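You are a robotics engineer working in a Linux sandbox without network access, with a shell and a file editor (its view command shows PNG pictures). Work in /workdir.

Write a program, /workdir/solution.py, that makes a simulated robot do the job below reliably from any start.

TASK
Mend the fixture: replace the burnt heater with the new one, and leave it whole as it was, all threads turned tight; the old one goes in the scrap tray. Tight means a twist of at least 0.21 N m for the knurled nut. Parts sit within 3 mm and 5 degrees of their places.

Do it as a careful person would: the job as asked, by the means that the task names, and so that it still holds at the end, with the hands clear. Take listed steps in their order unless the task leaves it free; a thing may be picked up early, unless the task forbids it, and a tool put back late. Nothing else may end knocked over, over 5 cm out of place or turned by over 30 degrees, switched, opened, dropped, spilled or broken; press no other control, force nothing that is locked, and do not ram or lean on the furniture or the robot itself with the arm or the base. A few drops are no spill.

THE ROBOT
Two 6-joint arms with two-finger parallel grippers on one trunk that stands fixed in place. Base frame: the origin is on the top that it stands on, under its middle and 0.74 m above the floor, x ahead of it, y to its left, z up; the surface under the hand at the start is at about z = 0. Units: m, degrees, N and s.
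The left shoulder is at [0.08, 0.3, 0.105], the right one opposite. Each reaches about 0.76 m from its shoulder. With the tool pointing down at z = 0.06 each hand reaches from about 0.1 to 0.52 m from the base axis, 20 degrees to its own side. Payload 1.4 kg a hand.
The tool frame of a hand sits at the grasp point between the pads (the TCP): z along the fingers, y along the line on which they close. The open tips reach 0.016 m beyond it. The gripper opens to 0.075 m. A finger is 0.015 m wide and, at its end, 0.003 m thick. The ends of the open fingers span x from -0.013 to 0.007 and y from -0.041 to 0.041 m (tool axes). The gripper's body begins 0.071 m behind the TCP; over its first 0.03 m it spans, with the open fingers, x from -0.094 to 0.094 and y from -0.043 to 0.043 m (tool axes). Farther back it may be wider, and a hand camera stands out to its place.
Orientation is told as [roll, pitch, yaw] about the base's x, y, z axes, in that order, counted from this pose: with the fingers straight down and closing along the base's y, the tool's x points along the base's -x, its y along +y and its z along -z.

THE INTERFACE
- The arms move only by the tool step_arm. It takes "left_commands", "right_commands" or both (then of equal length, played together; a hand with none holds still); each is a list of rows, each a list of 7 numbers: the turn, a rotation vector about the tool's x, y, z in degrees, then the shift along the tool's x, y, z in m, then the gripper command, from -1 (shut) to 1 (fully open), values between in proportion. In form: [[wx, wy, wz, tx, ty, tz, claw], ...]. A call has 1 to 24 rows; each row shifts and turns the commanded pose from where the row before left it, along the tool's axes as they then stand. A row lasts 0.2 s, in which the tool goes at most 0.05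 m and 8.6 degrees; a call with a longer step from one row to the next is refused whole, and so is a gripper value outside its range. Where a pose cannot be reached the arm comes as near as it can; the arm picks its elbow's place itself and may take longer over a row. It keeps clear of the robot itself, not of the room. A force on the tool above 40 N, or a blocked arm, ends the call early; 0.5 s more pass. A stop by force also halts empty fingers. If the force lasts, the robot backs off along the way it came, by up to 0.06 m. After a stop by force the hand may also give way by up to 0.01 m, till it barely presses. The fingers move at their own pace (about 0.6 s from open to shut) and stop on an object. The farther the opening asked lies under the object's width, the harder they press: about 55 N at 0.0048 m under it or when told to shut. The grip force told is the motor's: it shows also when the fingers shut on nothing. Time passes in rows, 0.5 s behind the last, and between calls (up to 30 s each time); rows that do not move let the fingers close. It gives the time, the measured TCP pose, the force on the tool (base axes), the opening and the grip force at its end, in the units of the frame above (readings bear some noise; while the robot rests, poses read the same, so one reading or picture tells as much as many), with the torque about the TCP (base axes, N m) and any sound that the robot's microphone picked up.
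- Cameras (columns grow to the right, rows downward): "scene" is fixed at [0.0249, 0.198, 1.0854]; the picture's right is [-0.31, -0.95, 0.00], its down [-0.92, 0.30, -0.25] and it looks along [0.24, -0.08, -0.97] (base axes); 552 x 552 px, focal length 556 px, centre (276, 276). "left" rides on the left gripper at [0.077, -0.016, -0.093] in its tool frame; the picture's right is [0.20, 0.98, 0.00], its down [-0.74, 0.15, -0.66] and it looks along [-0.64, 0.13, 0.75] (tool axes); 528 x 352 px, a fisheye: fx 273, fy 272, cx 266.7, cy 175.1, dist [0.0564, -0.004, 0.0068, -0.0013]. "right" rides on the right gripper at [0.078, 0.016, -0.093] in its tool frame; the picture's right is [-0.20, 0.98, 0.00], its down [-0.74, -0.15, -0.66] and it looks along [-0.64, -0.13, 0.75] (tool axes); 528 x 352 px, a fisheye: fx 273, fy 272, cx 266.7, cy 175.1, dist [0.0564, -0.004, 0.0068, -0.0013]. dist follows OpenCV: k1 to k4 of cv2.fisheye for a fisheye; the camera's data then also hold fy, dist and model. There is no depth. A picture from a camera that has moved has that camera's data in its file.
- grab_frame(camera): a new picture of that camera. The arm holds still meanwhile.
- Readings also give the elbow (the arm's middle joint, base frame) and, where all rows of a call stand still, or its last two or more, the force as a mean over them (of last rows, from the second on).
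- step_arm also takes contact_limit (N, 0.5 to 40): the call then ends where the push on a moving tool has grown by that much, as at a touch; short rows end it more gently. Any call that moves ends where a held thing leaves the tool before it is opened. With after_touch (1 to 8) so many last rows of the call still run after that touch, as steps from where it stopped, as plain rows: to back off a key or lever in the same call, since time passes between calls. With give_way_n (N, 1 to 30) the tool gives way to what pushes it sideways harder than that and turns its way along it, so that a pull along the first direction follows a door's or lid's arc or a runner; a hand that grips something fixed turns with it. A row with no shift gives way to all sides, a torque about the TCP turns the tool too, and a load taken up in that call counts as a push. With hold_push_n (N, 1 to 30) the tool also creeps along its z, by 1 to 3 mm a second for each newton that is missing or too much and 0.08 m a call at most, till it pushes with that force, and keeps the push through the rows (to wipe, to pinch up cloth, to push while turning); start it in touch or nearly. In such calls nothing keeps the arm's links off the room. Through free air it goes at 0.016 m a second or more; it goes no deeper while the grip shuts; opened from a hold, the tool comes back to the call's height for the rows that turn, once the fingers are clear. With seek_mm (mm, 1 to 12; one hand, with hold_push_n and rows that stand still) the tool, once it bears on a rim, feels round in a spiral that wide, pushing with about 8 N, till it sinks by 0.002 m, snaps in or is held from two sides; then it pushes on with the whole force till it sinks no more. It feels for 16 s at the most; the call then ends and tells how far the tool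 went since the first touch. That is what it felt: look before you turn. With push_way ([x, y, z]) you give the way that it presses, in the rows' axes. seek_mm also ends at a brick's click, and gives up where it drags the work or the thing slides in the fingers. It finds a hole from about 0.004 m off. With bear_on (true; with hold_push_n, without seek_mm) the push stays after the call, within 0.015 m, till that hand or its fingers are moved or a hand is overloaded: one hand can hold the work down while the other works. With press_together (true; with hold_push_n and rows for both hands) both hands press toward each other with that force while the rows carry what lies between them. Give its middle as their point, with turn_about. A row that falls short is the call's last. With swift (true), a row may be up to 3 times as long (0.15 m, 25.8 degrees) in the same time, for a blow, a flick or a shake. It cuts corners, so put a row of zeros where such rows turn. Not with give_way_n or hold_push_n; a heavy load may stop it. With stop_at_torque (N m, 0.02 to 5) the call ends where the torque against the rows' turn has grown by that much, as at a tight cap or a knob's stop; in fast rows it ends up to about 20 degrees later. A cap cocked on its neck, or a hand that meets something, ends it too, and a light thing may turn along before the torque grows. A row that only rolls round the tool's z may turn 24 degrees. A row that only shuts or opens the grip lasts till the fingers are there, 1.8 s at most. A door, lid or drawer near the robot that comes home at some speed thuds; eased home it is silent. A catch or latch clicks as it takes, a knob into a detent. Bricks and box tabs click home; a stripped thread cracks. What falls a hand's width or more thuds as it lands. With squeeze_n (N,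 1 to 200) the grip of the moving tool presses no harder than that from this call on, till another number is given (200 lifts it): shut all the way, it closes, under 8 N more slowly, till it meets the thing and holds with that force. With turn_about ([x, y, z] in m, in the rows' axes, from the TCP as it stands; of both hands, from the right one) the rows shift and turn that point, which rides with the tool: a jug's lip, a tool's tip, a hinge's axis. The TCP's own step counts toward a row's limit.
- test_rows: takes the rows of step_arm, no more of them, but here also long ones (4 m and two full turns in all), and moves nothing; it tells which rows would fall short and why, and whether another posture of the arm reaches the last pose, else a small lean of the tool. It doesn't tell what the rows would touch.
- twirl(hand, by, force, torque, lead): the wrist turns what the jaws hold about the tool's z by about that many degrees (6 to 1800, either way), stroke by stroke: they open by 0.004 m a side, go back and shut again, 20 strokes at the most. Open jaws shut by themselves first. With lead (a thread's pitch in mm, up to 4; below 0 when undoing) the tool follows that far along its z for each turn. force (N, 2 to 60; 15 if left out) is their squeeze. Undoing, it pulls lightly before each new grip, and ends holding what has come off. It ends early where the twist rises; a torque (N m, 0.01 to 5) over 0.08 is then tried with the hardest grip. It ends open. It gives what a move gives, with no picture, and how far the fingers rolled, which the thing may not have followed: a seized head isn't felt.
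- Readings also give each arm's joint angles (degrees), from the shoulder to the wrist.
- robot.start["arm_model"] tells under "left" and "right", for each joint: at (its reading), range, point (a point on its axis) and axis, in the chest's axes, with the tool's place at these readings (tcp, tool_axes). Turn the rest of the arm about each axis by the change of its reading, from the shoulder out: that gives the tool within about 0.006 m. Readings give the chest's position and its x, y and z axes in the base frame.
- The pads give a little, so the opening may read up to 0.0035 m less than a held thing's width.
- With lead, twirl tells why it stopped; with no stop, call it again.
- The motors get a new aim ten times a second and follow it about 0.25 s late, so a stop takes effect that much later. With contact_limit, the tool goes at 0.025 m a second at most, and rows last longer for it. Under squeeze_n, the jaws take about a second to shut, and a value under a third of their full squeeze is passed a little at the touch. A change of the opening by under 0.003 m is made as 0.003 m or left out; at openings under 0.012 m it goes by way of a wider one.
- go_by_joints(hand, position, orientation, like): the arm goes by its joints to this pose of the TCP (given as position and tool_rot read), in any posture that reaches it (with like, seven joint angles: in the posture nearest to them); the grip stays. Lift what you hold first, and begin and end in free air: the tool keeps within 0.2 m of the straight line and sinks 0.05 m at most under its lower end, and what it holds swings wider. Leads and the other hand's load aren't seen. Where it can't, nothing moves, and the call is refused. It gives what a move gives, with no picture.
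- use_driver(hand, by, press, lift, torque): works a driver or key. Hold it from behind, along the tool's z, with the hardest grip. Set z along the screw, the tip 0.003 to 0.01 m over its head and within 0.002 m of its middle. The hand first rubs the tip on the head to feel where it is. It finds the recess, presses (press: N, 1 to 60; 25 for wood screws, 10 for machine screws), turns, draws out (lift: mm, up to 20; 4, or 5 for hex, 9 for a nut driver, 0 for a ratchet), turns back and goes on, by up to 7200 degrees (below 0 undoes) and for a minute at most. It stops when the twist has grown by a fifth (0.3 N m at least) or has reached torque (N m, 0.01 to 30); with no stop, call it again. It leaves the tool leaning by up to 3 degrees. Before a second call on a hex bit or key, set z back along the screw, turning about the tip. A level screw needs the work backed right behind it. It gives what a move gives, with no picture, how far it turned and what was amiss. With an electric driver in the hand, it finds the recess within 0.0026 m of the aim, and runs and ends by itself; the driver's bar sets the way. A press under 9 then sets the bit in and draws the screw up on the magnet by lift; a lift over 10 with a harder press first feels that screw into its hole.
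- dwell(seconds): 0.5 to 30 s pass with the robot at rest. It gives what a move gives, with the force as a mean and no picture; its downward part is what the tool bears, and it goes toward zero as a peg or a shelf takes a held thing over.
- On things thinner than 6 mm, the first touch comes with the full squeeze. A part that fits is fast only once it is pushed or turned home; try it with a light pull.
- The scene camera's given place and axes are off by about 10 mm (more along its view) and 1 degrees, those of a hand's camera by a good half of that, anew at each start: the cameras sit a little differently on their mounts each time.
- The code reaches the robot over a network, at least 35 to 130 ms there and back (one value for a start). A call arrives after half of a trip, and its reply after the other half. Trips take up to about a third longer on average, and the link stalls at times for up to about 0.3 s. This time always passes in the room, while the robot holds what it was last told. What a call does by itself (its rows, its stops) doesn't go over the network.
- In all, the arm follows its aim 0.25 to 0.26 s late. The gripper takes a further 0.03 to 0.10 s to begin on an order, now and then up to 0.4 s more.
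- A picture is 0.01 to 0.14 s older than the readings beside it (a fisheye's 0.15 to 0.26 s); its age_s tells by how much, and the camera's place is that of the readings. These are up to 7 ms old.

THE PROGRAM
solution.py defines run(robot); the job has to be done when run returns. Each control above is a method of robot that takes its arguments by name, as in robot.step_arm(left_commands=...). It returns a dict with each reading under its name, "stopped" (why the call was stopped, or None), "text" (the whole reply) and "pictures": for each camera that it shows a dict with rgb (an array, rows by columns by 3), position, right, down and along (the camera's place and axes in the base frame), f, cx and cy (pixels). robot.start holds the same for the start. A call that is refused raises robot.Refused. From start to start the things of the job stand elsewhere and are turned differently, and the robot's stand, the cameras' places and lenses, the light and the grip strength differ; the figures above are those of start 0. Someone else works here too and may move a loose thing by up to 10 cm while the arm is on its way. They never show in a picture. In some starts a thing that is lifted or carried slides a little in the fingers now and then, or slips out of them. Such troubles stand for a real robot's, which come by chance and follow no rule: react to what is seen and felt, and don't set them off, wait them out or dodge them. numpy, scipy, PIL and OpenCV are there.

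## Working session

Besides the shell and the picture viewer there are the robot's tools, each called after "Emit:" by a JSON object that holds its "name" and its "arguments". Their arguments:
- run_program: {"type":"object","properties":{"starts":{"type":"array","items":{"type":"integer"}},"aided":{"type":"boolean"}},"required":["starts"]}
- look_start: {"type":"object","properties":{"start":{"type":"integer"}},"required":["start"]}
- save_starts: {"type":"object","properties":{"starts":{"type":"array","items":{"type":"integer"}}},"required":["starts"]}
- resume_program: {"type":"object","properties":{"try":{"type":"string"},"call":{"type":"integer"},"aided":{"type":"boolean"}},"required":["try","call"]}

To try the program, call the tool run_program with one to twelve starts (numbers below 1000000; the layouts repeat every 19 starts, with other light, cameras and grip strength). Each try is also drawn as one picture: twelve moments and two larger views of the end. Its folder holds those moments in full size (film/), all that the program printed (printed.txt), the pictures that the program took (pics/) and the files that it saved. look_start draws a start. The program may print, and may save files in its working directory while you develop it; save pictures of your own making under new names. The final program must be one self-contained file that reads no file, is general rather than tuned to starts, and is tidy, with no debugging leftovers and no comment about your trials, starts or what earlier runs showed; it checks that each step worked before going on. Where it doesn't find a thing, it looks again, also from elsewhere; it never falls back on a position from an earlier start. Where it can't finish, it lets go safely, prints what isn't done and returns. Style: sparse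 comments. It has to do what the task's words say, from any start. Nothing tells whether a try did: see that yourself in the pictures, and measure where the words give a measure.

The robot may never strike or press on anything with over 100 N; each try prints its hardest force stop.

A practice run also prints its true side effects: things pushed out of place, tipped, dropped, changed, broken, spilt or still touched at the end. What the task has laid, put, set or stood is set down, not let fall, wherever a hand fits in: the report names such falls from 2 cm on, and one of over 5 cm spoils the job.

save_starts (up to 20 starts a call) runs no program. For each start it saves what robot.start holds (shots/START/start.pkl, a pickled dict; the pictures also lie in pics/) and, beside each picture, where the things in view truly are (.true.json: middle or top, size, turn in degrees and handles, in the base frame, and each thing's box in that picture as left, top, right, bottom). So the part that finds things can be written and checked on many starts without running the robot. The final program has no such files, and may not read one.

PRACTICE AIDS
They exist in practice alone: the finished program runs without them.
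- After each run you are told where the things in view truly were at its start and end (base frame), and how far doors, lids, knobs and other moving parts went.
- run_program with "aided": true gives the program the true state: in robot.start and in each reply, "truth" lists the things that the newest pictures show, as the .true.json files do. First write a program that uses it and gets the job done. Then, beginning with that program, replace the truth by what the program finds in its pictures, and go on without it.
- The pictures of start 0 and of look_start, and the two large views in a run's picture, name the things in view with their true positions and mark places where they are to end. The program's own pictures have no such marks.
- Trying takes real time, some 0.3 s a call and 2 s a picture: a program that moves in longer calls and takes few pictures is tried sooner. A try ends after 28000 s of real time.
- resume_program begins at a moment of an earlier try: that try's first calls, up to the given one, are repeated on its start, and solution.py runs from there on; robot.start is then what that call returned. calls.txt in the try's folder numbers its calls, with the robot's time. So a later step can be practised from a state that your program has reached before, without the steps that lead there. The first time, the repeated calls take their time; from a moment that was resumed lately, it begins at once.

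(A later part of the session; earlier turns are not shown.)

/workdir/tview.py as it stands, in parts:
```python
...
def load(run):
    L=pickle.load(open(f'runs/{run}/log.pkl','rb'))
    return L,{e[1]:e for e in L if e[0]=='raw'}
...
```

Emit:
{"name": "resume_program", "arguments": {"try": "014_start3", "call": 592, "aided": true}}

```text
start 3: the program ran to its end; ended at 1235 s after 74 calls; force stops 0; side effects: mend nut0 is still touched; picture: runs/015_start3/film.png
truly, at the start (base frame, m): new heater middle [0.344, -0.393, 0.014], turned 176.0 degrees; sample heat sink middle [0.35, -0.25, 0.059], turned -90.0 degrees; load bar middle [0.35, -0.25, 0.079], turned -90.0 degrees; knurled nut middle [0.35, -0.17, 0.097], turned -90.0 degrees; knurled nut middle [0.35, -0.33, 0.097], turned -90.0 degrees; mend scrap top [0.318, -0.509, 0.004], turned 89.0 degrees; fixture leaflet middle [0.581, -0.164, 0.133], turned -85.0 degrees; scrap tray middle [0.318, -0.509, 0.014], turned 89.0 degrees; solder spool middle [0.64, 0.24, 0.02], turned -70.0 degrees
truly, at the end (base frame, m): sample heat sink middle [0.35, -0.251, 0.06], turned -90.0 degrees; load bar middle [0.35, -0.251, 0.079], turned -90.0 degrees; knurled nut middle [0.35, -0.17, 0.098], turned 140.0 degrees; knurled nut middle [0.35, -0.33, 0.097], turned -91.0 degrees; burnt heater middle [0.317, -0.51, 0.018], turned -91.0 degrees; mend scrap top [0.318, -0.509, 0.004], turned 89.0 degrees; fixture leaflet middle [0.581, -0.164, 0.133], turned -85.0 degrees; solder spool middle [0.64, 0.24, 0.02], turned -70.0 degrees; scrap tray middle [0.318, -0.509, 0.014], turned 89.0 degrees
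9 step_arm stopped in row 15 (right hand): the torque grew by the amount asked; the commanded pose is now the measured one []
stop: stopped in row 15 (right hand): the torque grew by the amount asked; the commanded pose is now the measured one
['t: 1182.1', 'stopped in row 15 (right hand): the torque grew by the amount asked; the commanded pose is now the measured one']
630 stopped roll -61.4 lag 0.00 z 106.7 Tz -0.42 gap 0.0284 [(0.097, 65.0, 0), (0.097, -91.0, 0)]
    631 rolled to -60.8 lag 5.66 [ 0.9 -0.4  0. ] Tz 0.24 gap 0.0284
632 inc roll -60.8 lag 5.66 z 107.0 Tz 0.24 gap 0.0284 [(0.097, 66.0, 0), (0.097, -91.0, 0)]
    633 rolled to -60.8 lag 5.11 [ 1.  -0.2  0.1] Tz 0.18 gap 0.0284
634 inc roll -60.8 lag 5.11 z 107.1 Tz 0.18 gap 0.0284 [(0.097, 66.0, 0), (0.097, -91.0, 0)]
    635 rolled to -60.8 lag 5.20 [ 1.1 -0.3 -0. ] Tz 0.18 gap 0.0284
636 inc roll -60.8 lag 5.20 z 107.0 Tz 0.18 gap 0.0284 [(0.097, 66.0, 0), (0.097, -91.0, 0)]
    641 settled in 2 [ 0.3  0.6 -0.2] [0.5 0.3 0.5]
    643 rolled to 113.4 lag -0.88 [ 0.1 -0.3  0.1] Tz -0.07 gap 0.029
644 undone roll 113.4 lag -0.88 z 107.1 Tz -0.07 gap 0.029 [(0.098, -67.0, 0), (0.097, -91.0, 0)]
    647 settled in 1 [-0.4 -0.3  0.3] [ 0.3  0.5 -0.5]
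    649 rolled to -112.7 lag 1.53 [ 0.4  0.6 -0.3] Tz 0.22 gap 0.029
650 part roll -112.7 lag 1.53 z 106.7 Tz 0.22 gap 0.029 [(0.098, 142.0, 0), (0.097, -91.0, 0)]
drag -0.06
    652 settled in 0 [ 0.1 -0.7  1.1] [ 0.3 -0.1 -0.3]
  ! 654 step_arm stopped in row 3 (right hand): the torque grew by the amount asked; the commanded pose is now the measured one []
stop: stopped in row 3 (right hand): the torque grew by the amount asked; the commanded pose is now the measured one
['t: 1219.5', 'stopped in row 3 (right hand): the torque grew by the amount asked; the commanded pose is now the measured one']
655 stopped roll 106.9 lag 0.00 z 107.7 Tz -0.2 gap 0.029 [(0.098, 136.0, 0), (0.097, -91.0, 0)]
    656 rolled to 108.6 lag 7.49 [ 0.4 -0.4  0.5] Tz 0.19 gap 0.029
657 inc roll 108.6 lag 7.49 z 107.5 Tz 0.19 gap 0.029 [(0.098, 136.0, 0), (0.097, -91.0, 0)]
    658 rolled to 108.8 lag 5.93 [ 0.5 -0.2  0.3] Tz 0.07 gap 0.029
659 inc roll 108.8 lag 5.93 z 107.3 Tz 0.07 gap 0.029 [(0.098, 136.0, 0), (0.097, -91.0, 0)]
    660 rolled to 108.8 lag 5.79 [0.3 0.3 0.4] Tz 0.15 gap 0.029
661 inc roll 108.8 lag 5.79 z 107.4 Tz 0.15 gap 0.029 [(0.098, 136.0, 0), (0.097, -91.0, 0)]
    665 settled in 1 [ 0.1 -0.  -0.9] [ 0.2 -0.4  1.7]
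calls 666 sim 1234.7 real 114
```

```bash
cd /workdir && grep -v "^    \|^\[\|^stop:" runs/015_start3/printed.txt | cut -c1-170 | head -24; python3 - <<'EOF'
import pickle,numpy as np
L=pickle.load(open('runs/015_start3/log.pkl','rb'))
for e in L:
    if e[0]=='call' and e[1] in (628,629,631,633,635,637,653,654,656): print(e[1],e[4]['t'],e[4]['right_joint angles'],e[4]['right_tool_rot'],e[4]['right_torque'],np.array(e[3]['right_commands'])[:,2].round(1))
EOF
```

```text
595 undone roll 113.0 lag -1.40 z 106.9 Tz -0.09 gap 0.0284 [(0.098, -31.0, 0), (0.097, -91.0, 0)]
600 part roll -112.6 lag 1.64 z 107.4 Tz 0.15 gap 0.0287 [(0.098, 176.0, 0), (0.097, -91.0, 0)]
drag -0.1
  ! 604 step_arm stopped in row 3 (right hand): the torque grew by the amount asked; the commanded pose is now the measured one []
605 stopped roll 106.4 lag 0.00 z 106.7 Tz -0.14 gap 0.0287 [(0.098, 169.0, 0), (0.097, -91.0, 0)]
607 inc roll 106.0 lag 5.16 z 106.5 Tz 0.16 gap 0.0287 [(0.098, 168.0, 0), (0.097, -91.0, 0)]
609 inc roll 105.1 lag 4.70 z 106.3 Tz 0.17 gap 0.0287 [(0.098, 167.0, 0), (0.097, -91.0, 0)]
611 inc roll 104.0 lag 4.37 z 106.4 Tz 0.15 gap 0.0287 [(0.098, 166.0, 0), (0.097, -91.0, 0)]
618 undone roll 113.1 lag -1.18 z 107.8 Tz -0.05 gap 0.0287 [(0.098, 34.0, 0), (0.097, -91.0, 0)]
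625 part roll -113.1 lag 1.24 z 106.6 Tz 0.13 gap 0.0287 [(0.098, -119.0, 0), (0.097, -91.0, 0)]
drag -0.04
  ! 629 step_arm stopped in row 15 (right hand): the torque grew by the amount asked; the commanded pose is now the measured one []
630 stopped roll -61.4 lag 0.00 z 106.7 Tz -0.42 gap 0.0284 [(0.097, 65.0, 0), (0.097, -91.0, 0)]
632 inc roll -60.8 lag 5.66 z 107.0 Tz 0.24 gap 0.0284 [(0.097, 66.0, 0), (0.097, -91.0, 0)]
634 inc roll -60.8 lag 5.11 z 107.1 Tz 0.18 gap 0.0284 [(0.097, 66.0, 0), (0.097, -91.0, 0)]
636 inc roll -60.8 lag 5.20 z 107.0 Tz 0.18 gap 0.0284 [(0.097, 66.0, 0), (0.097, -91.0, 0)]
644 undone roll 113.4 lag -0.88 z 107.1 Tz -0.07 gap 0.029 [(0.098, -67.0, 0), (0.097, -91.0, 0)]
650 part roll -112.7 lag 1.53 z 106.7 Tz 0.22 gap 0.029 [(0.098, 142.0, 0), (0.097, -91.0, 0)]
drag -0.06
  ! 654 step_arm stopped in row 3 (right hand): the torque grew by the amount asked; the commanded pose is now the measured one []
655 stopped roll 106.9 lag 0.00 z 107.7 Tz -0.2 gap 0.029 [(0.098, 136.0, 0), (0.097, -91.0, 0)]
657 inc roll 108.6 lag 7.49 z 107.5 Tz 0.19 gap 0.029 [(0.098, 136.0, 0), (0.097, -91.0, 0)]
659 inc roll 108.8 lag 5.93 z 107.3 Tz 0.07 gap 0.029 [(0.098, 136.0, 0), (0.097, -91.0, 0)]
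661 inc roll 108.8 lag 5.79 z 107.4 Tz 0.15 gap 0.029 [(0.098, 136.0, 0), (0.097, -91.0, 0)]
628 1176.9 [34.2, 3.1, 0.0, 104.5, 67.5, 91.1, -107.7] [-4.3, 2.6, 141.8] [-0.23, 0.14, -0.02] [0.]
629 1182.1 [19.9, 10.5, 0.0, 96.4, 67.2, 92.6, 53.6] [3.2, -5.6, -34.0] [-0.68, 0.68, -0.42] [ 4.4  9.9 15.2 14.2 14.2 14.2 14.2 14.2 14.2 14.3 14.2 14.2 14.2 14.2
 14.2 14.3  9.   4.3  0.   0. ]
631 1183.9 [19.4, 11.1, 0.0, 95.7, 67.8, 91.9, 52.6] [3.1, -4.8, -33.4] [-0.44, 0.06, 0.24] [2.4 2.  1.5 0.  0. ]
633 1185.7 [19.4, 11.2, 0.0, 95.6, 67.9, 91.8, 52.6] [3.2, -4.7, -33.4] [-0.32, 0.07, 0.18] [-4.2  2.   1.5  0.   0. ]
635 1187.7 [19.3, 11.2, 0.0, 95.5, 67.9, 91.7, 52.5] [3.2, -4.6, -33.4] [-0.39, 0.21, 0.18] [-3.5  2.   1.5  0.   0. ]
637 1189.1 [19.5, 11.3, 0.0, 95.6, 67.8, 91.7, 51.8] [3.1, -4.6, -32.5] [-0.53, 0.52, -0.41] [-5.9  0.   0. ]
653 1218.3 [34.0, 3.0, 0.0, 104.4, 67.5, 91.1, -107.7] [-4.5, 2.6, 141.5] [-0.13, -0.02, -0.11] [0.]
654 1219.5 [34.4, 4.5, 0.0, 102.8, 67.9, 91.4, -100.2] [-4.4, 2.2, 134.5] [0.15, -0.09, -0.2] [ 4.3  9.9 15.2 14.2 14.2 14.2 14.2 14.2 14.2 14.3 14.2 14.2 14.2 14.2
 14.2 14.2  9.   4.3  0.   0. ]
656 1221.4 [34.7, 4.3, 0.0, 103.3, 67.7, 91.6, -102.0] [-4.3, 2.6, 136.5] [-0.18, 0.59, 0.19] [1.5 2.1 1.5 0.  0. ]
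```

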